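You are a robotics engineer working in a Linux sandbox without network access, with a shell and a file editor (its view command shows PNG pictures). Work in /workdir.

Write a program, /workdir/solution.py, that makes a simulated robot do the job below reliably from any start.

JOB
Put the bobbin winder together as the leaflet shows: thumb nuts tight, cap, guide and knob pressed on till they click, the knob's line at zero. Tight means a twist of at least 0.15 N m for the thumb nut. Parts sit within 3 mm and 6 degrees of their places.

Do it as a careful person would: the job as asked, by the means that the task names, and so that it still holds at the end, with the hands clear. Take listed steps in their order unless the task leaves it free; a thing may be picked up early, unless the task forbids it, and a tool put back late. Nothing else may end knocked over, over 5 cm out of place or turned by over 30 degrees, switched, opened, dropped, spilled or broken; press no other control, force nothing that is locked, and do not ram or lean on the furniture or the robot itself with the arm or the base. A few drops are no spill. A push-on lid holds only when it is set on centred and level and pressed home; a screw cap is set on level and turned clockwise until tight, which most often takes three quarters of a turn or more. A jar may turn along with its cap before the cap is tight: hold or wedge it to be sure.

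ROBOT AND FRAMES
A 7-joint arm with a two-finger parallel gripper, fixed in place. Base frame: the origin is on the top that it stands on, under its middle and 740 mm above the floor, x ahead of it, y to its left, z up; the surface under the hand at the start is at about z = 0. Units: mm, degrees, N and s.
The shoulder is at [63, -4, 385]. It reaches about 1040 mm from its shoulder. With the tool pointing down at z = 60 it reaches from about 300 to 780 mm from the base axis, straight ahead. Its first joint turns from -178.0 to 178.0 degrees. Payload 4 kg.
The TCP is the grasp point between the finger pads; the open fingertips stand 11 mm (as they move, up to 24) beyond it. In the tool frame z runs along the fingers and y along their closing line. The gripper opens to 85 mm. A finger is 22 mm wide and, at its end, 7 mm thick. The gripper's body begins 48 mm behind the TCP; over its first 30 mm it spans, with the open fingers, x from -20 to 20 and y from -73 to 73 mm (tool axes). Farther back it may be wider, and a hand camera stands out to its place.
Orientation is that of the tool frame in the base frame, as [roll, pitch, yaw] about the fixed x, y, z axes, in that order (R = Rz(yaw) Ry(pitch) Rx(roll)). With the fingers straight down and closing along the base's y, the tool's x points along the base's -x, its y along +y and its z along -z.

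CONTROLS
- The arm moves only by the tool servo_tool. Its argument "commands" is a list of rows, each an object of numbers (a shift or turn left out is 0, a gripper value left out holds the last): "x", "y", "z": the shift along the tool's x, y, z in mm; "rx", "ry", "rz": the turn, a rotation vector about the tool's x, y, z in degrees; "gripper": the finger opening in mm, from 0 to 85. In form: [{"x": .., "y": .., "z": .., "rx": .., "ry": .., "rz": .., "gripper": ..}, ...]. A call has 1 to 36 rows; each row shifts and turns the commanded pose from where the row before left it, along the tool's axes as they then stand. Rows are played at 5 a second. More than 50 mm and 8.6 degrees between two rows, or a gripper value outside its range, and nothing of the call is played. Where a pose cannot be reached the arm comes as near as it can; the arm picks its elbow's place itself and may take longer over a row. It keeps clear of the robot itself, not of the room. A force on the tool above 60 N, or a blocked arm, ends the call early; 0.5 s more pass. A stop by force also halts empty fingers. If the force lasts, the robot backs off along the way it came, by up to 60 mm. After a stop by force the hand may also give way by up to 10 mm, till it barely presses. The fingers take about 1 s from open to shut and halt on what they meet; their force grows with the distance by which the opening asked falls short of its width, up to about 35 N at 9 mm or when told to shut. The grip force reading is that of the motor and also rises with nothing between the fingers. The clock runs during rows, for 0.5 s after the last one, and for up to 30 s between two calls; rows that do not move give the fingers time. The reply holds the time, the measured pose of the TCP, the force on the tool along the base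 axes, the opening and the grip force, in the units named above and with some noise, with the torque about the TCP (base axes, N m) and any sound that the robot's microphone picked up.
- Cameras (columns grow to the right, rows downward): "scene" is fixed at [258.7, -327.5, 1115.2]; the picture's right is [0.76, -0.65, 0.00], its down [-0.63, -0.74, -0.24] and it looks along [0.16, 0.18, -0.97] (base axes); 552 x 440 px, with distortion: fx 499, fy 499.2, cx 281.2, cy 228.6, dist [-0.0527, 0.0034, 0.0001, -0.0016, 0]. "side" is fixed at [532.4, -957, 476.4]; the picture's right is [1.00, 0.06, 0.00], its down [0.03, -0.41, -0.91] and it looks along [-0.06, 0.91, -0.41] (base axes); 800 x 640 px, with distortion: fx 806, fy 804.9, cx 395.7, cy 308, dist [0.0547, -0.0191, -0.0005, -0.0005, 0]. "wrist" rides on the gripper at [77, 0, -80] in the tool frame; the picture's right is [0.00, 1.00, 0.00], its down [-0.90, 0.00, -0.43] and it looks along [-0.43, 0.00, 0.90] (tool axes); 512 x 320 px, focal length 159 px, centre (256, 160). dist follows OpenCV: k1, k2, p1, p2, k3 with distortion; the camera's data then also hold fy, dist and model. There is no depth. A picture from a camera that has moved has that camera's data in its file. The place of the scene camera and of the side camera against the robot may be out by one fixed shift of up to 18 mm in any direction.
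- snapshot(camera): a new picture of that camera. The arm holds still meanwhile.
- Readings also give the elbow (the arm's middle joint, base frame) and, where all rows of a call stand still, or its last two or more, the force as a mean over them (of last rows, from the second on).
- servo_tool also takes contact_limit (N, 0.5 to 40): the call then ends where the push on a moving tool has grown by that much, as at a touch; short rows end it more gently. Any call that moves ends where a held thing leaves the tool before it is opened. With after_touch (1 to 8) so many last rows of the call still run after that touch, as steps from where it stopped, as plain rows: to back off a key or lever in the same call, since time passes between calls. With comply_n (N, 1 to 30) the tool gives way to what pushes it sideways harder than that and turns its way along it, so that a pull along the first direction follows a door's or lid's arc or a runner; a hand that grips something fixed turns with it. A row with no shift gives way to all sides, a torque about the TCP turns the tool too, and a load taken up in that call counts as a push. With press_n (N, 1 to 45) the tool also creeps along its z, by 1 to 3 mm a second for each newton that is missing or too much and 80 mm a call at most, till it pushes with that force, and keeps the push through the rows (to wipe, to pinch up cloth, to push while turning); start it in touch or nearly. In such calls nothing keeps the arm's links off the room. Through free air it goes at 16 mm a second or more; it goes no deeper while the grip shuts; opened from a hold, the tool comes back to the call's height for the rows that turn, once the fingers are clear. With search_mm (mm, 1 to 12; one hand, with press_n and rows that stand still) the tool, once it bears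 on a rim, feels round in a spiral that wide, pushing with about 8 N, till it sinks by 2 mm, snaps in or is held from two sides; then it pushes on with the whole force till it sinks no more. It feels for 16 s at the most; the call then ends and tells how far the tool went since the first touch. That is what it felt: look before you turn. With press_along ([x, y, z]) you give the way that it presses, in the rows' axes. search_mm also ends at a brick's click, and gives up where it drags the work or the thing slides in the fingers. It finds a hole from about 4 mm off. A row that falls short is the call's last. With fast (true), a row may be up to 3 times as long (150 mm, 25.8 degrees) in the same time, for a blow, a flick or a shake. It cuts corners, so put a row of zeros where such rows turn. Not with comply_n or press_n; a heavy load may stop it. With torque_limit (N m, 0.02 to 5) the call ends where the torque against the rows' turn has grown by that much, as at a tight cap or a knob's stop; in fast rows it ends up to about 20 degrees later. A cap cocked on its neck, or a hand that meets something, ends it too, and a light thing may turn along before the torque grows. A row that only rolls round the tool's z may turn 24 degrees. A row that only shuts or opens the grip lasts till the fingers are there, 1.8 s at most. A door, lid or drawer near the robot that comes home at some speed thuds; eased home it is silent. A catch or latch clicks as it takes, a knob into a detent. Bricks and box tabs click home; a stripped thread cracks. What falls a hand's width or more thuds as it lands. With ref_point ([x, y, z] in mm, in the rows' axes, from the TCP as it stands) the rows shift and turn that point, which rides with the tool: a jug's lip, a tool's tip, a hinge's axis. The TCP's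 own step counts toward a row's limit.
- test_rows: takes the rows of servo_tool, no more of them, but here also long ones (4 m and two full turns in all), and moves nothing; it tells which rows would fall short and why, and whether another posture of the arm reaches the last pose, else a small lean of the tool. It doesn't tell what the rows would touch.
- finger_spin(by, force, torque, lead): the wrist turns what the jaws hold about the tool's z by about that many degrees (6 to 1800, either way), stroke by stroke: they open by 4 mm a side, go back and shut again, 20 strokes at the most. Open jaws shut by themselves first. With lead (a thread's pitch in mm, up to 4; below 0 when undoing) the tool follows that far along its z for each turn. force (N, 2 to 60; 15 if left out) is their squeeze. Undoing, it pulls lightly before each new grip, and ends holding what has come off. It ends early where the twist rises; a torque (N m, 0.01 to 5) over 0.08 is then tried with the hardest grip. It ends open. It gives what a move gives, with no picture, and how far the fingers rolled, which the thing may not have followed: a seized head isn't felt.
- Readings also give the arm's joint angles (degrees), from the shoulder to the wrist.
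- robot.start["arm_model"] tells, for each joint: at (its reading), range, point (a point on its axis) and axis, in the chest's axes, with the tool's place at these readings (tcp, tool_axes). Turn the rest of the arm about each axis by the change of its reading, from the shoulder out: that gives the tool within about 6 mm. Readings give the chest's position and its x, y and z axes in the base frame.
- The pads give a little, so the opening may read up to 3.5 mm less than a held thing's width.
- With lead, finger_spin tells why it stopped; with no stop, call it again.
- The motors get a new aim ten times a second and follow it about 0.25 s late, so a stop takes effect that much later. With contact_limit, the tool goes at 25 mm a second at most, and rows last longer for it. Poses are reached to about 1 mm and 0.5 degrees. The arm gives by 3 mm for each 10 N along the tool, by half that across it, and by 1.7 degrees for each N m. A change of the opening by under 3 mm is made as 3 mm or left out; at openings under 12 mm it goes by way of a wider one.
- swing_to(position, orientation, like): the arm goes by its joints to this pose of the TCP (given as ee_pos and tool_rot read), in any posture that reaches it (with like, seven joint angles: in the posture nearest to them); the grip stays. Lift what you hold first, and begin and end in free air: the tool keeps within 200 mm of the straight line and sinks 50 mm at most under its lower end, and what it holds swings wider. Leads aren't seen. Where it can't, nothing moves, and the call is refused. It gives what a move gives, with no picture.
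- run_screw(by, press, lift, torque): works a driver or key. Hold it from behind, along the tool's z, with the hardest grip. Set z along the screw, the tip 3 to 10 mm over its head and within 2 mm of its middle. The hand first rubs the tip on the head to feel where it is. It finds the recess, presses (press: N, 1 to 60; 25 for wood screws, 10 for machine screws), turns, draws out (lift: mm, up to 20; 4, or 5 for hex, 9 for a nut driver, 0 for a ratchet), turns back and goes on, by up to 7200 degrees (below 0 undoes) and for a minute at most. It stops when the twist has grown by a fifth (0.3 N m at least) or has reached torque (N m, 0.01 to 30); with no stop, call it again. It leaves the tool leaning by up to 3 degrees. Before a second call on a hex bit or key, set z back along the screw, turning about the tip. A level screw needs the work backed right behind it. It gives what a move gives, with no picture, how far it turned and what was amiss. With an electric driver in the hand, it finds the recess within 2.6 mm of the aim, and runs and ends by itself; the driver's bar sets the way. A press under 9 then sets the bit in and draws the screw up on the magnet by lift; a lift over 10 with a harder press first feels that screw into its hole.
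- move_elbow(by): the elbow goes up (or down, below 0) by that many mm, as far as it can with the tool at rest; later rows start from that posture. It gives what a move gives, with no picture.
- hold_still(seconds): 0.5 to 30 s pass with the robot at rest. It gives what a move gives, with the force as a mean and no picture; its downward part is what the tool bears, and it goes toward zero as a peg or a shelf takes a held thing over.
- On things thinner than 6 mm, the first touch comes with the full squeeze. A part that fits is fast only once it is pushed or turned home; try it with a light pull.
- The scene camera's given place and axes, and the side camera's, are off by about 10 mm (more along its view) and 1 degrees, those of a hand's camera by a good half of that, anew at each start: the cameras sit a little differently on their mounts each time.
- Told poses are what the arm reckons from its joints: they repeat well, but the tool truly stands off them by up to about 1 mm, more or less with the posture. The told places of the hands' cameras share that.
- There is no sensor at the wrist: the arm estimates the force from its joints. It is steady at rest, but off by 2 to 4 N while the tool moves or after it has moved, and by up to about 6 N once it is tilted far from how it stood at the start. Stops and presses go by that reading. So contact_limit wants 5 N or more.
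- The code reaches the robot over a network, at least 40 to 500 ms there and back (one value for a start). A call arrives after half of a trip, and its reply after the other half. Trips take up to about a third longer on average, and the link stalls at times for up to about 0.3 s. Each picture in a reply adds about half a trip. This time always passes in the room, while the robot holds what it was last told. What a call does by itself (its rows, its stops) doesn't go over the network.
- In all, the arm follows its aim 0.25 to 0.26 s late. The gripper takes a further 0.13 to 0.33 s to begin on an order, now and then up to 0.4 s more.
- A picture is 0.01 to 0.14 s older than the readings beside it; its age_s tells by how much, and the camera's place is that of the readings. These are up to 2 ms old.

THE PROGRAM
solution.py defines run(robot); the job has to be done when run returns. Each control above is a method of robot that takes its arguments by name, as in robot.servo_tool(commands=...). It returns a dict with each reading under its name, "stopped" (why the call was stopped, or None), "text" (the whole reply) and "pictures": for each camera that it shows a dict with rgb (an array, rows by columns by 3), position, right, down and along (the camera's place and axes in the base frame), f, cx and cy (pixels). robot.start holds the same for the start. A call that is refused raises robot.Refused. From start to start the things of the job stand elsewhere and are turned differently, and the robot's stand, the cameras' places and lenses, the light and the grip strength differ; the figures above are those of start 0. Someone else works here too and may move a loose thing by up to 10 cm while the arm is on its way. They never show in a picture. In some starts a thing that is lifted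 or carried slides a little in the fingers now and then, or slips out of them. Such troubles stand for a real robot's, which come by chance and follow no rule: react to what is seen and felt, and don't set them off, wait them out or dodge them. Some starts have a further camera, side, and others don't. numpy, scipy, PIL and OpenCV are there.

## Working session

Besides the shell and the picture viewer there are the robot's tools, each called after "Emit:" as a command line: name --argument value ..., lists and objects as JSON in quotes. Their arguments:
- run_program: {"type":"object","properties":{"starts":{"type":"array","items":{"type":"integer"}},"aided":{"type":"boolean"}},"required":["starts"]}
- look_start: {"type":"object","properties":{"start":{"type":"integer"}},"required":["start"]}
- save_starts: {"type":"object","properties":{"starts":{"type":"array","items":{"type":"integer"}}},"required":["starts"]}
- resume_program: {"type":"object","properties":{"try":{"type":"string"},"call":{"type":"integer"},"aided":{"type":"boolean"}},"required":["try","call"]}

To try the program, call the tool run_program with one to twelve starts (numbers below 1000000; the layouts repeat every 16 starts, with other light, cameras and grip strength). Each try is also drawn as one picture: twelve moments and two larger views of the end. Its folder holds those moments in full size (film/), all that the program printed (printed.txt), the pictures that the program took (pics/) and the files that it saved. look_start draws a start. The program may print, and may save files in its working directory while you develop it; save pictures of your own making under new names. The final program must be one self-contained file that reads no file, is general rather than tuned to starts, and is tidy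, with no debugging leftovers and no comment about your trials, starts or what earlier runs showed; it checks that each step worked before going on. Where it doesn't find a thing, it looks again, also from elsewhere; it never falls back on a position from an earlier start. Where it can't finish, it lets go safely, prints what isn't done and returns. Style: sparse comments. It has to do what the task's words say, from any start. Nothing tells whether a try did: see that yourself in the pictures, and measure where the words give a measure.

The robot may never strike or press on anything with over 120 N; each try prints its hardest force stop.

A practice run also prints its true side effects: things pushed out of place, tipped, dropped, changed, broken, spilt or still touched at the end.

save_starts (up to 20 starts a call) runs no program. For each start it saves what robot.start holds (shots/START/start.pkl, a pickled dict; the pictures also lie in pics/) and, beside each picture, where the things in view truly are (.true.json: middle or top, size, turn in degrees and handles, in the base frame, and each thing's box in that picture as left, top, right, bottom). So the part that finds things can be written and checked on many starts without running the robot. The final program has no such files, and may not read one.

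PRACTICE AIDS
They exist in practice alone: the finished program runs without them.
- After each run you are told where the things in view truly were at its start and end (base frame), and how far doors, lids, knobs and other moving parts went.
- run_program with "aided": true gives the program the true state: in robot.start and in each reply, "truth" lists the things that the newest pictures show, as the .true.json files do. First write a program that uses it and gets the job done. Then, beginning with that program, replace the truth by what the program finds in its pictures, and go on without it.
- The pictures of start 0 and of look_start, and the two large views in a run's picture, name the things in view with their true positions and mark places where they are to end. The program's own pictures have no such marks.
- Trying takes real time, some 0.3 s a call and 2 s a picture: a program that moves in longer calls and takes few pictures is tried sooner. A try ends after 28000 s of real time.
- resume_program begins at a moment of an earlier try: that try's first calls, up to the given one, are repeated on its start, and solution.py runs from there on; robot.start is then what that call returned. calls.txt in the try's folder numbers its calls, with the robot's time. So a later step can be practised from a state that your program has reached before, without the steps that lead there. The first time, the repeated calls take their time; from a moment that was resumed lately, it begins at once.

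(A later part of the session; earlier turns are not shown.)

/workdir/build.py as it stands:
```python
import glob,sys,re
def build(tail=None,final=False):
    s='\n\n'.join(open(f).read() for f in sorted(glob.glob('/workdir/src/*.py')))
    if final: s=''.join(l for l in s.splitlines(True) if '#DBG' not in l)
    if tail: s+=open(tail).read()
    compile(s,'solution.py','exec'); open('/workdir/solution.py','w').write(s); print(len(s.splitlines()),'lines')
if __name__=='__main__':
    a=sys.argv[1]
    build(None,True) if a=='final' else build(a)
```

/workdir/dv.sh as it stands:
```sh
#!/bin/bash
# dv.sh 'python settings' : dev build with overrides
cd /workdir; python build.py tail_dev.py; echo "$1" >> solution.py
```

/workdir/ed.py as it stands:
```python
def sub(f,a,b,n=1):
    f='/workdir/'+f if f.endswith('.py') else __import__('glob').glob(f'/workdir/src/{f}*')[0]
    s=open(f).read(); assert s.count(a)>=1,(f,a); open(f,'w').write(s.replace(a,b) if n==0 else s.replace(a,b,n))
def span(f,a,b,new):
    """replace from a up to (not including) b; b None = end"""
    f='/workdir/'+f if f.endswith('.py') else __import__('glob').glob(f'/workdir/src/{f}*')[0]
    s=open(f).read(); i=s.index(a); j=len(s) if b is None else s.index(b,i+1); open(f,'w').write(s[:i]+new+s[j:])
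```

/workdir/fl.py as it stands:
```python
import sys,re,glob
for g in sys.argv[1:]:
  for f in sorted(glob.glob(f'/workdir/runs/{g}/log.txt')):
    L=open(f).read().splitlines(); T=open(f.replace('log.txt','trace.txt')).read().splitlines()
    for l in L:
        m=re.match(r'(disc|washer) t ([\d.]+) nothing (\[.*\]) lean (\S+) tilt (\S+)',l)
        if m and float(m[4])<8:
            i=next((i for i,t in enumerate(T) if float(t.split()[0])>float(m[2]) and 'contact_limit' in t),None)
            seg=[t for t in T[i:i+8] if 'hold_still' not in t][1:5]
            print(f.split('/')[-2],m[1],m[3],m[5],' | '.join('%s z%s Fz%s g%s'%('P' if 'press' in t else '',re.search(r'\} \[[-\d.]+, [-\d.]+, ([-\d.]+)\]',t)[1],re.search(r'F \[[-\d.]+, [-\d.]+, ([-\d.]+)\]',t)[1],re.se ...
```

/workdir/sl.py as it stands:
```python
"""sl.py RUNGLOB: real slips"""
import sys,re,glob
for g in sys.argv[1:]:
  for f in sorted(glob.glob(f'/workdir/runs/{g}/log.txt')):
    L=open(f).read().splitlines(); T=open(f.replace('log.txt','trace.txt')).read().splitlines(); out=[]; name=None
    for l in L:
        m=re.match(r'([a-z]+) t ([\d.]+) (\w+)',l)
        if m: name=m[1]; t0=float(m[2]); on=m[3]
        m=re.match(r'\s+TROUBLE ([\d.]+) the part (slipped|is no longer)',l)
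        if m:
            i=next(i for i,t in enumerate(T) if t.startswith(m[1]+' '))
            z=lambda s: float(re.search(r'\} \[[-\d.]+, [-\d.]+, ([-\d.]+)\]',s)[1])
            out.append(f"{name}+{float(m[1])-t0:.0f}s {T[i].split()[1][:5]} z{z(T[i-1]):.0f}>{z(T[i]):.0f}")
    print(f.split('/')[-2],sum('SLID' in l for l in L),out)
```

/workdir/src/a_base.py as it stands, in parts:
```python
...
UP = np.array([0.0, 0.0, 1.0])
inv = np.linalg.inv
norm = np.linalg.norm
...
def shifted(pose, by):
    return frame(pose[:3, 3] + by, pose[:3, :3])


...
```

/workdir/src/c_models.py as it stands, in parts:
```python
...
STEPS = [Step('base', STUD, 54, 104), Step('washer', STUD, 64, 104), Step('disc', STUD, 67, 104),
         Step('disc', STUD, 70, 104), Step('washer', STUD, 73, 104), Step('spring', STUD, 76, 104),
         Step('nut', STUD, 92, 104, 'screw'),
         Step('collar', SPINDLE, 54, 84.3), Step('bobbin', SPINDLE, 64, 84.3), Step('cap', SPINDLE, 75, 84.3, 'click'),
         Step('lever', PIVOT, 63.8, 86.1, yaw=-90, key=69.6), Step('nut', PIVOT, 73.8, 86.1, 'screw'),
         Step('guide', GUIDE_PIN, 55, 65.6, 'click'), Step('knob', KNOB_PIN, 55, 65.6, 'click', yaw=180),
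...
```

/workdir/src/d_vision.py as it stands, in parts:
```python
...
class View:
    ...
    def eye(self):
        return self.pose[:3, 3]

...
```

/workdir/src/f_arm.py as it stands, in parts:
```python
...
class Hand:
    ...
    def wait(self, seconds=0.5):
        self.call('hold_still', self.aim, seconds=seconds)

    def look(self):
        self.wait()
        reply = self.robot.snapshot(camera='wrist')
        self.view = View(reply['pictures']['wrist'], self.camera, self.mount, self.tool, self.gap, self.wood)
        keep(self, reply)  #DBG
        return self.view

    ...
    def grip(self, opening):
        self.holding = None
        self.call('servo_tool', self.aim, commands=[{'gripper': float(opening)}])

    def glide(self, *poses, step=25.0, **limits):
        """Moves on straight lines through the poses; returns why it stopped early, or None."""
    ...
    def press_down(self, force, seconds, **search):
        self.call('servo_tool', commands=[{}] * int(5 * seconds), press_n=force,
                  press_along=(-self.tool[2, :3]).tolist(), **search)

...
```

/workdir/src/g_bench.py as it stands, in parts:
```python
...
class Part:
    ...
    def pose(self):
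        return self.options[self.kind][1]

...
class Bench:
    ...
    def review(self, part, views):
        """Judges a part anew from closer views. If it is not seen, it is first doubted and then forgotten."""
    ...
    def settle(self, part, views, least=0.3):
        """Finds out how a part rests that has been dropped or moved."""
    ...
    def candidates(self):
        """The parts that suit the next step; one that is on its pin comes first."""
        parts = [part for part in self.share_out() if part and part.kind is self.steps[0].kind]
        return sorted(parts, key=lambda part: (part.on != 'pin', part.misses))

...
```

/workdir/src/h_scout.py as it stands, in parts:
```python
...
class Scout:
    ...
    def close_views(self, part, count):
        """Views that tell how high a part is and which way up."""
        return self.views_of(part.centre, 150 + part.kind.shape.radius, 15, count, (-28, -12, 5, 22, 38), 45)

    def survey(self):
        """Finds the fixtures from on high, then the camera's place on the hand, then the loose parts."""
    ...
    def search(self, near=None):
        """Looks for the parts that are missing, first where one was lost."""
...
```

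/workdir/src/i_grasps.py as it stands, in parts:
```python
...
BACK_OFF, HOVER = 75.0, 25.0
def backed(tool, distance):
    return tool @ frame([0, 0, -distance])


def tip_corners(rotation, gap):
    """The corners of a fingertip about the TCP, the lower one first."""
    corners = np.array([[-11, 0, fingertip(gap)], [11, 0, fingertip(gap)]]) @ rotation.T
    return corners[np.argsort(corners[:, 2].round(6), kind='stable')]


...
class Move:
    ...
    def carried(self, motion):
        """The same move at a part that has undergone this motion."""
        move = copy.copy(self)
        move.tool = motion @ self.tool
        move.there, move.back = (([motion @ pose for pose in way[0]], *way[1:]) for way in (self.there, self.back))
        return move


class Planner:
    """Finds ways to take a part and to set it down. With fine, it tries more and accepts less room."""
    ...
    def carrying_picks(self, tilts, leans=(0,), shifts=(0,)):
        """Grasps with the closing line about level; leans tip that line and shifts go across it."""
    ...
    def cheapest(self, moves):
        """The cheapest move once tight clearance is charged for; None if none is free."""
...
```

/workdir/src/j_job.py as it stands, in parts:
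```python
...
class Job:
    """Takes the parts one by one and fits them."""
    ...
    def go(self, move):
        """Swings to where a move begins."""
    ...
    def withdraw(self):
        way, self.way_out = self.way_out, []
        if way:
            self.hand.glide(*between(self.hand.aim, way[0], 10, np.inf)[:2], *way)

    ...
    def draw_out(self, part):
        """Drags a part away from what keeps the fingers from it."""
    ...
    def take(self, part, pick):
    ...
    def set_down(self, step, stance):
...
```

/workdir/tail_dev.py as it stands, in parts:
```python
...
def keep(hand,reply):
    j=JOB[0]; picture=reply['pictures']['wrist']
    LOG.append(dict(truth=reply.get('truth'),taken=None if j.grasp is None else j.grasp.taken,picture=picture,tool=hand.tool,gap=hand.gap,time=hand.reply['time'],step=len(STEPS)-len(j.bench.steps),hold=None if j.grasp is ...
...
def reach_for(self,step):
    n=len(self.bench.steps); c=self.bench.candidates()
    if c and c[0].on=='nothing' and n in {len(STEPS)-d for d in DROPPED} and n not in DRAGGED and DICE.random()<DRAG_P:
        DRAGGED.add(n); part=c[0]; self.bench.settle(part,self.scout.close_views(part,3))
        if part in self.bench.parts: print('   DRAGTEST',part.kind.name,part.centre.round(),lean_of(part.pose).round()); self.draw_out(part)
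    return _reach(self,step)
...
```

```bash
cd /workdir; python dg.py '023*' fail 24 | cut -c1-120; python sl.py '023*'; grep -h -A3 "DRAGTEST" runs/023*/log.txt | grep -v "track\|leaning" | cut -c1-100
```

```text
== 023_start11 washer t 455.7 nothi
 TROUBLE 478.1 the part slipped out of the fingers
 on pin 0.27 [ 0.2 -0. -0.8] | 0.31 [ 0.2 0. -1.2] 11 False T[ 4.2 -0. 7.3] tilt 0/0
 review {washer: 0.03} [312. 202.2 25.4]
 review {washer: 0.03} [225.8 301.7 25.3]
 on pin 0.08 [ 0. 0.1 -0.9] | 0.08 [ 0.1 0.1 -0.7] 2 False T[4. 0.1 7.5] tilt 0/0
 review {washer: 0.05} [305.2 208. 25.4]
 review {washer: 0.03} [225. 298.3 25.3]
 on pin 0.09 [ 0. 0.3 -0.7] | 0.09 [ 0.1 0.4 -0.5] 2 False T[ 4.1 -0. 7.7] tilt 0/0
 review {washer: 0.06} [305.3 207.8 25.3]
 review {washer: 0.03} [225.7 298.6 25.3]
 on pin 0.08 [ 0.3 0.3 -1.1] | 0.09 [ 0.2 0.8 -1.3] 6 False T[ 3.8 -0.1 7.7] tilt 0/0
 review {washer: 0.05} [305.5 207.7 25.3]
 review {washer: 0.04} [226.1 298.7 25.3]
 on pin 0.09 [ 0.1 0.1 -0.8] | 0.1 [ 0.2 0.4 -0.6] 2 False T[4.2 0. 7.6] tilt 0/0
 review {washer: 0.04} [304.8 209.2 25.2]
 review {washer: 0.04} [225.9 300.8 25.4]
 on pin 0.09 [ 0. 0.1 -1.1] | 0.09 [ 0.2 0.2 -0.9] 2 False T[4.2 0.1 7.3] tilt 0/0
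 review {washer: 0.05} [305.4 207.7 25.3]
 review {washer: 0.04} [225.2 298.9 25.3]
END it was not found
== 023_start14 disc t 255.5 rack [3
 DROP disc from [513. 25. 120.]
 settled 0.63 (array([579., 14., 1.]), np.float64(0.0)) T[-0.2 0.5 -0.5] tilt 180/0 3
 DRAGTEST disc [579. 14. 1.] 0.0
 drag [ 37. -15. 0.] [ 0. 0. -1.]
disc t 325.2 rack [280. 264. 25.] lean 0 tilt -20 cost 0.4 
 review {disc: 0.76} [279.9 264.8 25.5]
 near 0.75 [-0.5 -0. -0.5] 23.5 T[-0.7 -0.2 -0.8] tilt 0/0
 enter 0 -5.9 off [-0.4 -0.3] F [-0.1, -0.7, 1.4]
 down 70 want 71.3 [-0.3 -0.3 3. ] 0.73
 on pin 0.83 [-0.1 -0.2 -1.9] | 0.73 [ 0.3 -0.6 -1. ] 15 True T[-0.3 -0.6 -2. ] tilt 0/0
 tick 0.8 [-0.1 -0.2 -1.9] 0.0
 settled 0.64 (array([605., 3., 1.]), np.float64(0.0)) T[-0.6 1.3 -0.6] tilt 180/0 3
disc t 381.8 nothing [605. 3. 1.] lean 0 tilt 0 cost 0 
 review {disc: 0.66} [604.8 2.2 1.3]
 near 0.67 [ 0.1 0.2 -0. ] -0.2 T[-0.8 -1.5 -0.8] tilt 180/0
 TROUBLE 405 the part slipped out of the fingers
 settled 0.59 (array([607., 5., 2.]), np.float64(0.0)) T[ 1.6 0.3 -0.9] tilt 180/0 3
disc t 430 nothing [607. 5. 2.] lean 0 tilt 0 cost 0 
 review {disc: 0.66, collar: 0.5, bobbin: 0.38, knob: 0.2} [606.7 5. 1.9]
 near 0.68 [-0. 0.2 -0.5] -0.1 T[ 1.1 1.6 -0.7] tilt 180/0
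 TROUBLE 451 the part slipped out of the fingers
 settled 0.57 (array([607., 5., 2.]), np.float64(0.0)) 3
disc t 481.8 nothing [607. 5. 2.] lean 0 tilt 0 cost 0.1 
 review {disc: 0.62, spring: 0.1, collar: 0.38, bobbin: 0.53, guide: 0.13, knob: 0.19, pad: 0.13} [607.4 5.1 1.5]
== 023_start15 disc t 335.2 rack [3
 DROP disc from [381. -38. 107.]
 review {disc: 0.06} [371.8 5. 25.4]
 hint disc 0.71 [372. -29. 14.]
 settled 0.7 (array([371., -28., 15.]), np.float64(0.0)) T[-0.5 0.3 -0.6] tilt 180/0 3
disc t 412.8 rack [367. 122. 25.] lean 0 tilt -20 cost 0.5 
 review {disc: 0.83} [367.1 122.2 25.4]
 near 0.78 [-0.3 0.4 -0.4] 23.6 T[ 0.2 0.3 -1.1] tilt 0/0
 enter 0 -6.1 off [ 0.2 -0.1] F [1.7, -1.8, 2.3]
 down 71.3 want 71.9 [-0.1 -0.4 4.3] 0.81
 on pin 0.79 [-0.1 0.1 -0.8] | 0.78 [-0.1 0.2 -0.6] 1 True T[-0.6 0.2 -1.2] tilt 0/0
 tick 0.8 [-0.1 0.1 -0.8] 0.0
disc t 466.3 nothing [371. -28. 15.] lean 0 tilt -20 cost 1.5 
 review {disc: 0.8} [371.3 -27.4 15.2]
 near 0.87 [-0. 0.1 0. ] 13.8 T[ 0.1 0.6 -0.9] tilt 180/0
 TROUBLE 489.4 the part slipped out of the fingers
 leaning 0 59
 settled 0 False False 1
 TROUBLE 504.4 it is not where it was seen
 on pin 0.62 [-0. -0.5 -3.2] | 0.9 [ 0.7 -0.3 -2.1] 8 False T[-0.3 0.3 -0.9] tilt 0/0
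 hint disc 0.42 [ 213. -182. 55.]
 leaning 0.37 54
 settled 0.32 (array([ 224., -190., 55.]), np.float64(0.0)) 3
 hint disc 0.42 [ 225. -182. 55.]
 leaning 0.39 46
== 023_start22 disc t 414.2 rack [3
 DROP disc from [600. -56. 214.]
 on pin 0.53 [-0.2 -0.2 -2.2] | 0.74 [-0.4 -0.1 -1.7] 8 False T[0.2 0.8 0.1] tilt 0/0
 hint disc 0.86 [606. -56. 55.]
 settled 0.79 (array([606., -56., 55.]), np.float64(0.0)) T[-0.9 0.1 -0.4] tilt 0/0 3
disc t 543.3 nothing [606. -56. 55.] lean 0 tilt 0 cost 0 
 review {disc: 0.9} [605.9 -55.9 55.2]
 near 0.69 [-0.1 -0.2 0.3] 54 T[-0.8 0.2 -0.5] tilt 0/0
 TROUBLE 561.5 the part slipped out of the fingers
 on pin 0.68 [-0.1 0.2 -2.3] | 0.68 [ 0. 0.1 -0.8] 9 False T[-0.6 -0.2 0.5] tilt 0/0
 hint disc 0.88 [606. -56. 55.]
 settled 0.74 (array([606., -56., 55.]), np.float64(0.0)) T[-0.7 -0.2 -0.4] tilt 0/0 3
 settled 0.78 (array([606., -56., 55.]), np.float64(0.0)) T[ 0.2 0.1 -0.9] tilt 0/0 3
 DRAGTEST disc [606. -56. 55.] 0.0
 drag [-39. 8. 0.] [ 0. 0. -1.]
 settled 0.77 (array([572., -48., 55.]), np.float64(0.0)) T[-0.5 -0.5 -0.6] tilt 0/0 3
disc t 677.8 nothing [572. -48. 55.] lean 0 tilt 0 cost 0 
 review {disc: 0.8} [572.6 -48.2 55.3]
 near 0.79 [ 0. -0.1 0.2] 54 T[ 0.5 -0.4 -0.5] tilt 0/0
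 TROUBLE 700.4 the part slipped out of the fingers
 on pin 0.64 [ 0. -0.2 -2.9] | 0.49 [-0.2 0.1 -0.8] 11 False T[-0.1 0.5 -0.5] tilt 0/0
 hint disc 0.84 [573. -47. 55.]
 settled 0.82 (array([574., -48., 55.]), np.float64(0.0)) T[-0.9 0.2 -0.4] tilt 0/0 3
disc t 758.7 nothing [574. -48. 55.] lean 0 tilt 0 cost 0.2 
 review {disc: 0.86} [573.5 -47.6 55.2]
== 023_start22 pad t 1790.9 nothing
 DROP pad from [ 598. -168. 229.]
 leaning 0.2 74
 settled 0.12 (array([-34., 267., 27.]), np.float64(90.0)) 1
 TROUBLE 1833.7 it is not where it was seen
 on pin 0.13 [-0. 0. -0.9] | 0.29 [-0.1 0.1 34.8] 27 False 
 hint pad 0.78 [ 600. -172. 59.]
 settled 0.74 (array([ 600., -172., 58.]), np.float64(0.0)) T[-0.3 0.2 -0.6] tilt 0/0 3
 settled 0.75 (array([ 600., -172., 58.]), np.float64(0.0)) T[-0.5 -0.2 -0.6] tilt 0/0 3
 DRAGTEST pad [ 600. -172. 58.] 0.0
 drag [-22. -33. 0.] [ 0. 0. -1.]
 leaning 0.1 45
 settled 0.08 (array([ 581., -183., 81.]), np.float64(90.0)) 3
 TROUBLE 2141.3 it is not where it was seen
 leaning 0.38 71
 settled 0 False False 3
 TROUBLE 2408.2 it is not where it was seen
 leaning 0.35 71
 settled 0 False False 3
 TROUBLE 2677.1 it is not where it was seen
END it does not go home
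023_start11 0 ['washer+22s servo z26>29']
023_start13 0 ['washer+23s servo z25>28']
023_start14 1 ['disc+23s servo z23>26', 'disc+21s servo z23>27', 'disc+22s servo z23>25', 'disc+20s servo z24>30', 'disc+19s servo z23>26', 'disc+19s servo z23>27', 'disc+19s servo z23>26']
023_start15 1 ['disc+23s servo z40>43', 'disc+24s servo z40>42', 'disc+26s servo z41>43', 'disc+34s servo z43>58']
023_start22 0 ['disc+18s servo z78>81', 'disc+23s servo z78>81', 'disc+21s servo z78>81', 'disc+21s servo z78>81', 'disc+25s servo z78>81', 'disc+19s servo z78>81', 'lever+21s swing z107>126']
023_start25 0 ['pad+25s servo z27>102', 'cone+23s servo z79>148']
   DRAGTEST washer [352. 179.   2.] 0.0
   drag [33. 22.  0.] [-0.34  0.   -0.94]
washer t 297.5 rack [231. 299.  25.] lean 0.0 tilt -10.0 cost 0.2 
--
   DRAGTEST base [549. -12.   5.] 0.0
   drag [-15.  37.   0.] [ 0.  0. -1.]
   settled 0.76 (array([534.,  24.,   5.]), np.float64(0.0)) T[-0.7 -0.6  0.4] tilt 0/0 3
base t 329.3 nothing [534.  24.   5.] lean 0.0 tilt 0.0 cost 0.0 
--
   DRAGTEST washer [402.  36.  15.] 0.0
   drag [40.  0.  0.] [ 0.   -0.34 -0.94]
   settled 0.17 (array([418.,  34.,  14.]), np.float64(0.0)) T[-1.5  5.1  5. ] tilt 49/0 3
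--
   DRAGTEST spring [  18. -354.    8.] 0.0
   drag [-37.  15.   0.] [-0.34  0.   -0.94]
   settled 0.75 (array([ -18., -339.,    8.]), np.float64(0.0)) T[-0.   0.5  0.4] tilt 180/0 3
spring t 965.5 nothing [ -18. -339.    8.] lean 0.0 tilt -10.0 cost 0.3 
--
   DRAGTEST knob [258. -53.   9.] 0.0
   drag [  8. -39.   0.] [ 0.    0.34 -0.94]
   settled 0.72 (array([264., -89.,   9.]), np.float64(0.0))  3
knob t 1842.2 nothing [264. -89.   9.] lean 0.0 tilt 20.0 cost 0.6 
--
   DRAGTEST disc [579.  14.   1.] 0.0
   drag [ 37. -15.   0.] [ 0.  0. -1.]
disc t 325.2 rack [280. 264.  25.] lean 0.0 tilt -20.0 cost 0.4 
--
   DRAGTEST bobbin [ 522. -105.   64.] 27.0
   drag [-28.  28.   0.] [ 0.  0. -1.]
   settled 0.77 (array([500., -83.,  59.]), np.float64(0.0)) T[ 1.  -0.5 -1.2] tilt 0/0 3
bobbin t 887.0 nothing [500. -83.  59.] lean 0.0 tilt 0.0 cost 0.0 
--
   DRAGTEST cap [ 295. -500.    6.] 0.0
   drag [-15.  37.   0.] [ 0.  0. -1.]
   settled 0.86 (array([ 281., -464.,    6.]), np.float64(0.0))  3
cap t 1321.2 nothing [ 281. -464.    6.] lean 0.0 tilt -20.0 cost 0.4 
--
   DRAGTEST bar [ 211. -625.   13.] 180.0
   drag [-8. 39.  0.] [ 0.  0. -1.]
   settled 0.6 (array([ 204., -589.,   13.]), np.float64(180.0)) T[-0.1  0.3 -0.9] tilt 180/180 3
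bar t 2387.1 nothing [ 204. -589.   13.] lean 180.0 tilt 45.0 cost 0.6 stage
--
   DRAGTEST disc [606. -56.  55.] 0.0
   drag [-39.   8.   0.] [ 0.  0. -1.]
   settled 0.77 (array([572., -48.,  55.]), np.float64(0.0)) T[-0.5 -0.5 -0.6] tilt 0/0 3
disc t 677.8 nothing [572. -48.  55.] lean 0.0 tilt 0.0 cost 0.0 
--
   DRAGTEST nut [ 501. -140.    9.] 0.0
   drag [-15. -37.   0.] [ 0.  0. -1.]
   settled 0.77 (array([ 487., -174.,    9.]), np.float64(0.0))  3
nut t 1384.8 nothing [ 487. -174.    9.] lean 0.0 tilt 0.0 cost 0.1 
--
   DRAGTEST pad [ 600. -172.   58.] 0.0
   drag [-22. -33.   0.] [ 0.  0. -1.]
   settled 0.08 (array([ 581., -183.,   81.]), np.float64(90.0))  3
--
   DRAGTEST nut [ 422. -299.   12.] 90.0
   drag [-28. -28.   0.] [ 0.  0. -1.]
   settled 0.65 (array([ 404., -310.,   12.]), np.float64(90.0)) T[ 0.4  0.4 -0.3] tilt 90/90 3
nut t 1109.7 nothing [ 404. -310.   12.] lean 90.0 tilt 0.0 cost 0.1 stage
```

```bash
cd /workdir && python fl.py '023*' | cut -c1-190
```

```text
023_start11 washer [378. 196.   2.] -10.0  z27.1 Fz1.8 g33.3 0.2 | P z24.9 Fz9.2 g33.6 0.5 |  z25.7 Fz8.6 g24.4 21.3 |  z29.3 Fz0.1 g17.9 0.0
023_start13 washer [415.  51.   2.] 10.0  z26.5 Fz1.7 g34.1 0.0 | P z24.4 Fz8.2 g34.1 1.3 |  z25.2 Fz8.5 g24.7 20.5 |  z28.3 Fz2.2 g18.7 0.1
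023_start13 washer [415.  49.   2.] -15.0  z27.2 Fz1.9 g33.5 0.1 | P z24.7 Fz6.6 g33.5 0.1 |  z25.4 Fz8.6 g23.9 18.0 |  z28.7 Fz-0.9 g23.9 17.8
023_start14 disc [605.   3.   1.] 0.0  z24.3 Fz1.3 g38.1 0.0 | P z22.2 Fz8.8 g38.4 1.0 |  z23.3 Fz7.9 g29.1 21.0 |  z26.2 Fz0.0 g25.2 0.1
023_start14 disc [607.   5.   2.] 0.0  z24.4 Fz1.0 g39.2 0.0 | P z22.0 Fz6.9 g39.5 0.7 |  z23.2 Fz6.0 g30.0 20.5 |  z26.6 Fz-2.8 g23.5 0.1
023_start14 disc [607.   5.   2.] 0.0  z23.8 Fz-1.3 g38.9 0.1 | P z21.9 Fz8.7 g39.5 1.4 |  z23.2 Fz7.4 g29.7 19.8 |  z25.4 Fz1.4 g34.4 0.0
023_start14 disc [608.   6.   2.] 0.0  z24.1 Fz0.8 g39.5 0.1 | P z22.0 Fz7.7 g40.0 1.3 |  z23.3 Fz8.2 g29.1 19.8 |  z23.6 Fz-0.9 g28.8 18.8
023_start14 disc [609.   3.   2.] 0.0  z24.3 Fz-0.1 g38.9 0.0 | P z21.9 Fz8.3 g39.5 2.0 |  z23.2 Fz7.9 g30.0 19.8 |  z26.3 Fz-0.2 g23.2 0.1
023_start14 disc [609.   3.   2.] 0.0  z23.5 Fz0.5 g39.2 0.0 | P z22.0 Fz8.0 g39.5 0.7 |  z23.0 Fz7.5 g30.0 20.0 |  z26.6 Fz0.2 g15.1 0.0
023_start14 disc [610.   3.   2.] 0.0  z23.9 Fz-0.1 g39.2 0.2 | P z21.9 Fz7.1 g39.2 0.1 |  z23.0 Fz6.2 g30.0 17.0 |  z26.4 Fz1.4 g22.7 0.2
023_start15 disc [371. -28.  15.] -20.0  z40.4 Fz0.8 g38.0 0.0 | P z38.9 Fz8.0 g38.0 0.6 |  z39.8 Fz12.3 g29.2 19.0 |  z43.0 Fz-1.8 g25.2 0.1
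023_start15 disc [373. -26.  15.] -20.0  z41.3 Fz4.3 g39.3 0.0 | P z41.0 Fz8.6 g39.6 0.9 |  z42.1 Fz11.0 g26.0 1.7 |  z42.2 Fz2.3 g39.6 0.1
023_start15 disc [374. -26.  15.] 20.0  z40.7 Fz-0.5 g39.6 0.0 | P z38.5 Fz8.1 g39.6 1.0 |  z39.7 Fz9.8 g29.2 20.6 |  z42.3 Fz-0.5 g30.0 1.2
023_start15 disc [374. -29.  15.] 20.0  z40.1 Fz1.1 g38.7 0.4 | P z38.7 Fz9.3 g38.7 0.3 |  z40.6 Fz11.0 g27.2 18.5 |  z42.7 Fz2.5 g25.6 0.1
023_start15 disc [371. -33.  15.] 20.0  z40.6 Fz2.8 g39.6 0.0 | P z38.8 Fz8.9 g39.6 0.4 |  z40.8 Fz13.2 g28.3 17.2 |  z42.7 Fz7.7 g23.7 1.8
023_start15 disc [371. -34.  15.] 20.0  z40.8 Fz0.0 g39.3 0.1 | P z38.7 Fz5.9 g39.3 0.6 |  z39.9 Fz9.9 g28.9 20.5 |  z42.5 Fz-1.9 g28.9 20.6
023_start22 disc [606. -56.  55.] 0.0  z77.6 Fz0.1 g39.2 0.1 | P z76.6 Fz7.5 g39.2 0.1 |  z77.6 Fz8.6 g29.6 17.4 |  z80.8 Fz-0.3 g25.6 0.1
023_start22 disc [572. -48.  55.] 0.0  z78.2 Fz1.3 g39.2 0.0 | P z76.6 Fz7.3 g39.2 0.5 |  z77.8 Fz8.3 g29.6 18.3 |  z81.0 Fz0.2 g25.2 0.1
023_start22 disc [574. -48.  55.] 0.0  z78.0 Fz0.5 g39.2 0.0 | P z76.4 Fz8.0 g39.6 0.6 |  z78.1 Fz12.2 g29.2 16.4 |  z80.8 Fz0.5 g25.6 0.5
023_start22 disc [575. -48.  55.] 0.0  z78.8 Fz1.6 g39.2 0.2 | P z76.6 Fz7.4 g40.0 1.9 |  z77.6 Fz10.0 g30.0 16.9 |  z81.0 Fz3.4 g21.2 0.8
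023_start22 disc [576. -48.  55.] 0.0  z77.5 Fz1.4 g38.8 0.0 | P z76.6 Fz8.0 g39.2 0.6 |  z77.6 Fz8.8 g29.6 15.8 |  z80.9 Fz0.1 g25.6 0.0
023_start22 disc [576. -50.  55.] 0.0  z79.0 Fz1.4 g39.6 0.1 | P z76.5 Fz7.4 g39.6 0.0 |  z77.7 Fz9.9 g29.6 16.7 |  z81.1 Fz0.0 g26.0 0.1
```

```bash
cd /workdir && cat > x_flat.py <<'EOF'
def variants():
    while True:
        yield dict(tilt=DICE.choice([0,0,20,45,60]),press=DICE.choice([0,5,15,30]),grip=DICE.choice([3,6,30]),post=DICE.choice([0,0,20]),shift=DICE.choice([0,0,3]),play=DICE.choice([5,10]))
def attempt(job,part,v):
    hand,bench,kind=job.hand,job.bench,part.kind
    P=Planner(job.scout,part); picks=P.carrying_picks((int(v['tilt']),),shifts=(-v['shift'],)); pick=P.cheapest(picks)
    if pick is None: return 'noplan'
    hand.grip(kind.width+v['play']); job.go(pick); planned=part.pose
    views=[hand.look()]; bench.review(part,views); pick=pick.carried(part.pose@inv(planned))
    hand.glide(backed(pick.tool,4),step=8,contact_limit=8); hand.glide(pick.tool,step=1.5,contact_limit=8)
    if v['press']: hand.press_down(int(v['press']),1.6)
    z0=hand.tool[2,3]+tip_corners(hand.tool[:3,:3],hand.gap)[0,2]
    hand.grip(max(kind.width-v['grip'],0))
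    if v['post']: hand.press_down(int(v['post']),1.2)
    z1=hand.tool[2,3]+tip_corners(hand.tool[:3,:3],hand.gap)[0,2]; g,f,fz=hand.gap,hand.reply['gripper_force'],hand.reply['contact_force'][2]
    ok=not hand.glide(shifted(pick.tool,6*UP),step=2); hand.wait(1); ok=ok and hand.reply['gripper_force']>8 and hand.gap>kind.width-4
    out=f"{'HELD' if ok else 'lost'} z {z0:.1f} {z1:.1f} gap {g} {f} Fz {fz} after {hand.gap} {hand.reply['gripper_force']}"
    if ok: hand.glide(shifted(pick.tool,0.5*UP),step=2)
    hand.grip(kind.width+12); hand.glide(shifted(hand.tool,8*UP),backed(pick.tool,BACK_OFF))
    return out
def run(robot):
    job=Job(robot); job.start0=dict(robot.start); JOB.append(job); keep(job.hand,job.start0)
    import builtins; out=open('log.txt','w'); quiet=builtins.print
    globals()['print']=lambda *a,**k: quiet(*a,**k) if 'file' in k else quiet(*a,file=out,flush=True)
    job.scout.survey(); job.bench.surveyed=True; hand,bench=job.hand,job.bench
    for n in WHICH:
        step=STEPS[n]; keep_steps=bench.steps; bench.steps=STEPS[n:]
        part,pick=job.reach_for(step); job.take(part,pick); job.withdraw(); job.set_down(step,np.eye(3))
        for i,v in zip(range(COUNT),variants()):
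            try: r=attempt(job,part,v)
            except Trouble as e: r=str(e)
            print('X',step.kind.name,{k:int(x) for k,x in v.items()},r)
            if part not in bench.parts or part.stirred:
                bench.parts+=[part]*(part not in bench.parts); bench.settle(part,job.scout.close_views(part,2))
                if part not in bench.parts: break
EOF
./dv.sh "$(cat x_flat.py)
WHICH=[2]; COUNT=45"
```

```text
2387 lines
```

Emit:
run_program --starts '[0,9]' --aided true

```text
start 0: the program ran to its end; ended at 1286 s after 688 calls; force stops 0; side effects: none; picture: runs/024_start0/film.png
truly, at the start (base frame, mm): winder housing middle [469.0, -42.0, 58.0], turned -60.0 degrees; tension base middle [259.0, 50.0, 5.0], turned 10.0 degrees; felt washer middle [308.0, 298.0, 26.0], turned -48.0 degrees; tension disc middle [268.0, 343.0, 26.0], turned -48.0 degrees; tension disc middle [348.0, 254.0, 26.0], turned -48.0 degrees; felt washer middle [388.0, 210.0, 26.0], turned -48.0 degrees; tension spring middle [93.0, 229.0, 8.0], turned -38.0 degrees; stop lever middle [390.0, -186.0, 5.0], turned 74.0 degrees; drive collar middle [645.0, -422.0, 5.0], turned 98.0 degrees; empty bobbin middle [566.0, -261.0, 6.0], turned -62.0 degrees; felt pad middle [216.0, -55.0, 5.0], turned -105.0 degrees; cone holder middle [227.0, 459.0, 21.0], turned -94.0 degrees; quilting thread cone middle [195.0, 274.0, 50.0], turned 43.0 degrees; square mast middle [234.0, 380.0, 89.0], turned -48.0 degrees; eyelet bar middle [643.0, -13.0, 14.0], turned -55.0 degrees; thumb nut middle [237.0, 193.0, 7.0], turned 100.0 degrees
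truly, at the end (base frame, mm): winder housing middle [469.0, -42.0, 58.0], turned -60.0 degrees; tension base middle [259.0, 50.0, 5.0], turned 10.0 degrees; felt washer middle [308.0, 298.0, 26.0], turned -48.0 degrees; tension disc middle [268.0, 343.0, 26.0], turned -48.0 degrees; tension disc middle [438.0, 509.0, 2.0], turned 46.0 degrees; felt washer middle [388.0, 210.0, 26.0], turned -48.0 degrees; tension spring middle [93.0, 229.0, 8.0], turned -38.0 degrees; stop lever middle [390.0, -186.0, 5.0], turned 74.0 degrees; drive collar middle [645.0, -422.0, 5.0], turned 98.0 degrees; empty bobbin middle [566.0, -261.0, 6.0], turned -62.0 degrees; felt pad middle [216.0, -55.0, 5.0], turned -105.0 degrees; cone holder middle [227.0, 459.0, 21.0], turned -94.0 degrees; quilting thread cone middle [195.0, 274.0, 50.0], turned 43.0 degrees; square mast middle [234.0, 380.0, 89.0], turned -48.0 degrees; eyelet bar middle [643.0, -13.0, 14.0], turned -55.0 degrees; thumb nut middle [237.0, 193.0, 7.0], turned 100.0 degrees

start 9: the program ran to its end; ended at 419 s after 180 calls; force stops 0; side effects: none; picture: runs/024_start9/film.png
truly, at the start (base frame, mm): winder housing middle [414.0, -39.0, 58.0], turned -45.0 degrees; tension base middle [513.0, 45.0, 5.0], turned 130.0 degrees; felt washer middle [289.0, 266.0, 26.0], turned -46.0 degrees; tension disc middle [247.0, 309.0, 26.0], turned -46.0 degrees; tension disc middle [331.0, 223.0, 26.0], turned -46.0 degrees; felt washer middle [373.0, 180.0, 26.0], turned -46.0 degrees; tension spring middle [224.0, -106.0, 8.0], turned 36.0 degrees; stop lever middle [308.0, -172.0, 5.0], turned 160.0 degrees; drive collar middle [603.0, -50.0, 5.0], turned 133.0 degrees; empty bobbin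 middle [499.0, -198.0, 6.0], turned -128.0 degrees; felt pad middle [397.0, 302.0, 5.0], turned 148.0 degrees; cone holder middle [286.0, 114.0, 21.0], turned -157.0 degrees; quilting thread cone middle [173.0, 255.0, 50.0], turned -21.0 degrees; square mast middle [213.0, 345.0, 89.0], turned -46.0 degrees; eyelet bar middle [769.0, -310.0, 14.0], turned 66.0 degrees; thumb nut middle [201.0, -47.0, 7.0], turned -170.0 degrees
truly, at the end (base frame, mm): winder housing middle [414.0, -39.0, 58.0], turned -45.0 degrees; tension base middle [513.0, 45.0, 5.0], turned 130.0 degrees; felt washer middle [289.0, 266.0, 26.0], turned -46.0 degrees; tension disc middle [247.0, 309.0, 26.0], turned -46.0 degrees; tension disc middle [248.0, 513.0, 2.0], turned -20.0 degrees; felt washer middle [373.0, 180.0, 26.0], turned -46.0 degrees; tension spring middle [224.0, -106.0, 8.0], turned 36.0 degrees; stop lever middle [308.0, -172.0, 5.0], turned 160.0 degrees; drive collar middle [603.0, -50.0, 5.0], turned 133.0 degrees; empty bobbin middle [499.0, -198.0, 6.0], turned -128.0 degrees; felt pad middle [397.0, 302.0, 5.0], turned 148.0 degrees; cone holder middle [286.0, 114.0, 21.0], turned -157.0 degrees; quilting thread cone middle [173.0, 255.0, 50.0], turned -21.0 degrees; square mast middle [213.0, 345.0, 89.0], turned -46.0 degrees; eyelet bar middle [769.0, -310.0, 14.0], turned 66.0 degrees; thumb nut middle [201.0, -47.0, 7.0], turned -170.0 degrees
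```

```bash
cd /workdir; grep -h "^X" runs/024*/log.txt | tr -d "{}':," | sed 's/X disc //; s/tilt /t/; s/press /p/; s/grip /g/; s/post /pp/; s/shift /s/; s/play /pl/' | sort -V | cut -c1-110; tail -5 runs/024_start9/log.txt | cut -c1-150
```

```text
t0 p0 g3 pp0 s0 pl5 lost z 1.7 1.2 gap 27.3 0.2 Fz 2.2 after 27.3 0.1
t0 p0 g3 pp20 s0 pl10 HELD z 2.4 -0.6 gap 28.8 19.7 Fz 20.7 after 28.8 17.8
t0 p0 g3 pp20 s3 pl5 lost z 1.7 -0.2 gap 28.8 20.1 Fz 19.6 after 27.6 1.5
t0 p0 g6 pp0 s0 pl10 lost z 2.4 2.4 gap 22.3 0.4 Fz 4.8 after 25.1 0.1
t0 p0 g30 pp0 s0 pl5 noplan
t0 p0 g30 pp0 s0 pl5 noplan
t0 p5 g6 pp0 s0 pl10 lost z -0.4 0.5 gap 28.5 17.0 Fz 10.0 after 23.9 0.0
t0 p5 g30 pp0 s3 pl5 lost z -0.1 2.3 gap 0.0 25.6 Fz 8.9 after 0.0 25.2
t0 p5 g30 pp20 s3 pl5 lost z -0.2 2.1 gap 0.0 24.8 Fz 20.0 after 0.0 24.9
t0 p15 g3 pp0 s0 pl10 lost z -0.6 -0.2 gap 28.8 20.2 Fz 16.3 after 27.6 0.3
t0 p15 g6 pp20 s0 pl5 lost z -0.2 -0.2 gap 29.1 19.9 Fz 19.9 after 19.2 1.0
t0 p30 g3 pp20 s0 pl10 HELD z -0.7 -0.8 gap 28.9 18.3 Fz 20.2 after 28.9 16.7
t0 p30 g6 pp0 s0 pl5 HELD z -0.4 -0.4 gap 28.8 17.5 Fz 30.2 after 28.8 19.8
t0 p30 g6 pp0 s0 pl10 HELD z -0.2 -0.2 gap 29.1 20.3 Fz 28.4 after 28.8 17.7
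t0 p30 g6 pp0 s0 pl10 HELD z -0.3 -0.3 gap 28.8 16.7 Fz 28.2 after 28.8 19.4
t0 p30 g30 pp0 s3 pl5 HELD z -0.4 -0.1 gap 28.8 33.7 Fz 28.9 after 28.8 33.4
t20 p0 g30 pp0 s0 pl10 lost z 1.4 1.7 gap 0.0 28.9 Fz 4.1 after 0.0 29.2
t20 p5 g30 pp20 s3 pl10 lost z -0.2 1.9 gap 0.0 25.1 Fz 20.1 after 0.0 24.6
t20 p15 g3 pp0 s0 pl10 lost z -0.1 0.1 gap 29.4 19.9 Fz 14.9 after 27.3 0.0
t20 p15 g6 pp20 s0 pl5 noplan
t20 p15 g30 pp0 s0 pl5 HELD z -0.2 -0.1 gap 28.8 33.9 Fz 16.3 after 28.8 33.3
t20 p15 g30 pp0 s0 pl5 lost z -0.5 0.2 gap 29.4 33.1 Fz 15.3 after 0.0 25.3
t20 p15 g30 pp0 s0 pl5 noplan
t20 p30 g3 pp0 s0 pl5 HELD z -0.4 -0.1 gap 28.8 18.8 Fz 30.1 after 28.8 18.2
t20 p30 g6 pp0 s0 pl5 noplan
t20 p30 g6 pp20 s0 pl5 noplan
t45 p0 g30 pp0 s0 pl10 lost z 1.7 2.3 gap 0.0 27.4 Fz 2.7 after 0.0 27.4
t45 p0 g30 pp20 s3 pl10 lost z 3.2 2.1 gap 0.0 25.2 Fz 19.8 after 0.0 24.8
t45 p5 g3 pp20 s3 pl5 lost z -0.4 -0.3 gap 27.3 1.6 Fz 20.2 after 27.3 0.8
t45 p5 g3 pp20 s3 pl5 lost z -0.5 -0.4 gap 26.1 7.2 Fz 15.3 after 27.3 0.1
t45 p5 g30 pp0 s3 pl10 HELD z -0.2 -0.0 gap 28.8 34.7 Fz 6.8 after 28.8 34.8
t45 p5 g30 pp20 s3 pl10 lost z 2.4 2.2 gap 0.0 25.1 Fz 20.2 after 0.0 24.7
t45 p15 g6 pp0 s0 pl5 lost z -0.7 -0.6 gap 22.2 4.0 Fz 14.3 after 24.6 0.0
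t45 p15 g30 pp0 s3 pl5 HELD z -0.2 -0.1 gap 28.8 32.7 Fz 11.8 after 28.8 32.6
t45 p30 g3 pp20 s0 pl10 HELD z -0.2 -0.1 gap 28.8 20.0 Fz 20.5 after 28.8 19.8
t45 p30 g30 pp0 s0 pl10 HELD z -0.1 -0.1 gap 28.8 35.2 Fz 28.0 after 28.8 35.0
t45 p30 g30 pp20 s0 pl5 HELD z -0.2 -0.4 gap 28.8 34.1 Fz 19.6 after 28.8 33.9
t60 p0 g3 pp0 s0 pl10 lost z 1.7 2.8 gap 26.7 0.2 Fz 0.8 after 26.7 0.1
t60 p0 g6 pp0 s0 pl5 lost z 2.0 2.6 gap 23.9 0.0 Fz 3.3 after 24.5 0.1
t60 p0 g6 pp0 s3 pl10 lost z 2.0 2.9 gap 23.6 0.2 Fz 5.2 after 23.6 0.0
t60 p0 g30 pp20 s0 pl10 lost z 2.1 2.2 gap 0.0 24.8 Fz 19.4 after 0.0 24.7
t60 p5 g3 pp0 s3 pl5 HELD z -0.1 0.0 gap 28.8 20.5 Fz 4.1 after 28.8 20.1
t60 p5 g3 pp20 s3 pl10 lost z 0.2 -0.1 gap 26.4 6.8 Fz 20.6 after 23.9 0.0
t60 p5 g6 pp20 s0 pl10 HELD z -0.1 -0.1 gap 28.8 20.5 Fz 19.4 after 28.8 20.1
t60 p5 g30 pp0 s0 pl10 lost z -0.5 -0.4 gap 0.0 27.5 Fz 5.9 after 0.0 27.4
t60 p5 g30 pp0 s3 pl5 lost z 0.1 -0.1 gap 0.0 27.0 Fz 2.7 after 0.0 27.7
t60 p15 g3 pp0 s3 pl10 HELD z 0.0 0.0 gap 28.8 19.6 Fz 15.6 after 28.8 19.8
t60 p15 g6 pp0 s0 pl5 HELD z 0.0 0.1 gap 28.8 20.4 Fz 14.7 after 28.8 20.4
t60 p15 g6 pp0 s0 pl5 HELD z -0.2 0.0 gap 28.8 20.5 Fz 15.3 after 28.8 20.3
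t60 p30 g3 pp0 s0 pl5 HELD z -0.0 0.2 gap 28.8 19.9 Fz 29.1 after 28.8 19.6
X disc {'tilt': 60, 'press': 5, 'grip': 30, 'post': 0, 'shift': 0, 'play': 10} lost z -0.5 -0.4 gap 0.0 27.5 Fz 5.9 after 0.0 27.4
   review {'disc': 0.04} [330.1 464.9   1.7]
X disc {'tilt': 45, 'press': 15, 'grip': 6, 'post': 0, 'shift': 0, 'play': 5} lost z -0.7 -0.6 gap 22.2 4.0 Fz 14.3 after 24.6 0.0
   leaning 0.04 27
   settled 0.03 (array([329., 480.,   1.]), np.float64(0.0))  2
```

```bash
cd /workdir && grep -A4 "'press_n': 30" runs/024_start0/trace.txt | head -12 | sed "s/'press_along.*\]}/}/" | cut -c1-140; grep -n "press_home" -A9 src/j_job.py | sed -n 8,10p
```

```text
456.5 servo_tool 8 {'press_n': 30, } [393.4, 488.6, 23.8] F [-8.5, -9.6, 29.9] M [-0.26, 0.0, -0.11] gap 38.8 5.4 None [] 
457.9 servo_tool 1 {} [395.1, 491.4, 24.5] F [-6.4, -5.2, 28.0] M [-0.32, 0.04, -0.09] gap 28.8 35.2 None [] 
459.3 servo_tool 4 {} [395.2, 490.9, 24.6] F [-0.4, 3.5, 14.5] M [-0.2, 0.16, 0.14] gap 28.8 34.3 None [] 
460.9 hold_still 0 {'seconds': 1} [395.2, 490.9, 24.6] F [-0.6, 3.2, 14.0] M [-0.2, 0.15, 0.15] gap 28.8 35.0 None [] 
462.0 servo_tool 2 {} [394.9, 486.8, 24.7] F [-1.1, 4.1, 11.5] M [-0.27, 0.15, -0.09] gap 28.8 34.7 None [] 
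--
570.5 servo_tool 8 {'press_n': 30, } [414.0, 496.8, 23.1] F [-7.2, -6.4, 29.5] M [-0.47, 0.12, -0.2] gap 34.7 5.9 None [] 
571.9 servo_tool 1 {} [414.6, 497.1, 24.0] F [-7.5, -5.0, 28.9] M [-0.4, 0.02, -0.05] gap 28.8 33.7 None [] 
573.3 servo_tool 4 {} [414.7, 496.6, 24.3] F [-3.3, 3.3, 17.1] M [-0.25, -0.05, -0.05] gap 28.8 33.6 None [] 
574.9 hold_still 0 {'seconds': 1} [415.1, 495.9, 24.0] F [-2.6, 2.6, 17.3] M [-0.25, -0.04, -0.03] gap 28.8 33.4 None [] 
575.9 servo_tool 2 {} [415.0, 495.5, 24.0] F [-1.0, 4.5, 13.3] M [-0.02, -0.04, 0.05] gap 28.8 32.7 None [] 
--
284-        part.fast |= hand.clicked
285-        hand.glide(shifted(hand.tool, 0.08 * max(hand.reply['contact_force'][2], 0) * UP), step=1)
286-
```

```bash
cd /workdir && python - <<'EOF'
from ed import *
sub('x_flat.py',"tilt=DICE.choice([0,0,20,45,60]),press=DICE.choice([0,5,15,30]),grip=DICE.choice([3,6,30]),post=DICE.choice([0,0,20]),shift=DICE.choice([0,0,3]),play=DICE.choice([5,10])","tilt=DICE.choice([0,20,45,60]),press=DICE.choice([6,12,25]),grip=DICE.choice([3,6,30]),post=DICE.choice([0,0,15]),shift=DICE.choice([0,2,4]),play=DICE.choice([5,10])")
sub('x_flat.py',"ok=not hand.glide(shifted(pick.tool,6*UP),step=2)","ok=not hand.glide(shifted(hand.tool,(8+0.5*fz)*UP),step=2)")
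sub('x_flat.py',"after {hand.gap}","up {hand.tool[2,3]-pick.tool[2,3]:.0f} after {hand.gap}")
sub('x_flat.py',"if part not in bench.parts: break","if part not in bench.parts:\n                    job.scout.search(part.centre*[1,1,0]); part=next(p for p in bench.candidates() if p.on=='nothing')\n            if i%5==4 and norm(part.centre-home)>25: job.draw_out(part); bench.settle(part,job.scout.close_views(part,2))")
sub('x_flat.py',"job.set_down(step,np.eye(3))","job.set_down(step,np.eye(3)); home=part.centre")
EOF
./dv.sh "$(cat x_flat.py)
WHICH=[2]; COUNT=60"
```

```text
2387 lines
```

Emit:
run_program --starts '[0,5]' --aided true

```text
start 0: the program ran to its end; ended at 2008 s after 1065 calls; force stops 0; side effects: none; picture: runs/025_start0/film.png
truly, at the start (base frame, mm): winder housing middle [469.0, -42.0, 58.0], turned -60.0 degrees; tension base middle [259.0, 50.0, 5.0], turned 10.0 degrees; felt washer middle [308.0, 298.0, 26.0], turned -48.0 degrees; tension disc middle [268.0, 343.0, 26.0], turned -48.0 degrees; tension disc middle [348.0, 254.0, 26.0], turned -48.0 degrees; felt washer middle [388.0, 210.0, 26.0], turned -48.0 degrees; tension spring middle [93.0, 229.0, 8.0], turned -38.0 degrees; stop lever middle [390.0, -186.0, 5.0], turned 74.0 degrees; drive collar middle [645.0, -422.0, 5.0], turned 98.0 degrees; empty bobbin middle [566.0, -261.0, 6.0], turned -62.0 degrees; felt pad middle [216.0, -55.0, 5.0], turned -105.0 degrees; cone holder middle [227.0, 459.0, 21.0], turned -94.0 degrees; quilting thread cone middle [195.0, 274.0, 50.0], turned 43.0 degrees; square mast middle [234.0, 380.0, 89.0], turned -48.0 degrees; eyelet bar middle [643.0, -13.0, 14.0], turned -55.0 degrees; thumb nut middle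 [237.0, 193.0, 7.0], turned 100.0 degrees
truly, at the end (base frame, mm): winder housing middle [469.0, -42.0, 58.0], turned -60.0 degrees; tension base middle [259.0, 50.0, 5.0], turned 10.0 degrees; felt washer middle [308.0, 298.0, 26.0], turned -48.0 degrees; tension disc middle [268.0, 343.0, 26.0], turned -48.0 degrees; tension disc middle [337.0, 445.0, 2.0], turned 38.0 degrees; felt washer middle [388.0, 210.0, 26.0], turned -48.0 degrees; tension spring middle [93.0, 229.0, 8.0], turned -38.0 degrees; stop lever middle [390.0, -186.0, 5.0], turned 74.0 degrees; drive collar middle [645.0, -422.0, 5.0], turned 98.0 degrees; empty bobbin middle [566.0, -261.0, 6.0], turned -62.0 degrees; felt pad middle [216.0, -55.0, 5.0], turned -105.0 degrees; cone holder middle [227.0, 459.0, 21.0], turned -94.0 degrees; quilting thread cone middle [195.0, 274.0, 50.0], turned 43.0 degrees; square mast middle [234.0, 380.0, 89.0], turned -48.0 degrees; eyelet bar middle [643.0, -13.0, 14.0], turned -55.0 degrees; thumb nut middle [237.0, 193.0, 7.0], turned 100.0 degrees

start 5: the program crashed; ended at 445 s after 228 calls; force stops 0; side effects: none; picture: runs/025_start5/film.png
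truly, at the start (base frame, mm): winder housing middle [486.0, -62.0, 58.0], turned 124.0 degrees; tension base middle [426.0, 157.0, 5.0], turned 66.0 degrees; felt washer middle [269.0, 282.0, 26.0], turned -44.0 degrees; tension disc middle [226.0, 323.0, 26.0], turned -44.0 degrees; tension disc middle [313.0, 240.0, 26.0], turned -44.0 degrees; felt washer middle [356.0, 199.0, 26.0], turned -44.0 degrees; tension spring middle [383.0, 279.0, 8.0], turned 18.0 degrees; stop lever middle [509.0, -380.0, 5.0], turned 86.0 degrees; drive collar middle [599.0, 19.0, 5.0], turned -77.0 degrees; empty bobbin middle [374.0, -335.0, 6.0], turned -115.0 degrees; felt pad middle [323.0, 96.0, 5.0], turned 55.0 degrees; cone holder middle [232.0, 219.0, 21.0], turned -173.0 degrees; quilting thread cone middle [26.0, 325.0, 50.0], turned 19.0 degrees; square mast middle [190.0, 358.0, 89.0], turned -44.0 degrees; eyelet bar middle [727.0, -200.0, 14.0], turned 109.0 degrees; thumb nut middle [178.0, 74.0, 7.0], turned -49.0 degrees
truly, at the end (base frame, mm): winder housing middle [486.0, -62.0, 58.0], turned 124.0 degrees; tension base middle [426.0, 157.0, 5.0], turned 66.0 degrees; felt washer middle [269.0, 282.0, 26.0], turned -44.0 degrees; tension disc middle [226.0, 323.0, 26.0], turned -44.0 degrees; tension disc middle [388.0, 463.0, 2.0], turned -98.0 degrees; felt washer middle [356.0, 199.0, 26.0], turned -44.0 degrees; tension spring middle [383.0, 279.0, 8.0], turned 18.0 degrees; stop lever middle [509.0, -380.0, 5.0], turned 86.0 degrees; drive collar middle [599.0, 19.0, 5.0], turned -77.0 degrees; empty bobbin middle [374.0, -335.0, 6.0], turned -115.0 degrees; felt pad middle [323.0, 96.0, 5.0], turned 55.0 degrees; cone holder middle [232.0, 219.0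, 21.0], turned -173.0 degrees; quilting thread cone middle [26.0, 325.0, 50.0], turned 19.0 degrees; square mast middle [190.0, 358.0, 89.0], turned -44.0 degrees; eyelet bar middle [727.0, -200.0, 14.0], turned 109.0 degrees; thumb nut middle [178.0, 74.0, 7.0], turned -49.0 degrees
Traceback (most recent call last):
  File "solution.py", line 2423, in run
    job.scout.search(part.centre*[1,1,0]); part=next(p for p in bench.candidates() if p.on=='nothing')
                     ^^^^^^^^^^^
  File "solution.py", line 1235, in centre
    return apply(self.pose, self.kind.centre)
                 ^^^^^^^^^
  File "solution.py", line 1231, in pose
    return self.options[self.kind][1]
           ~~~~~~~~~~~~^^^^^^^^^^^
KeyError: <<run_path>.Kind object at 0x7f05fde39a90>
```

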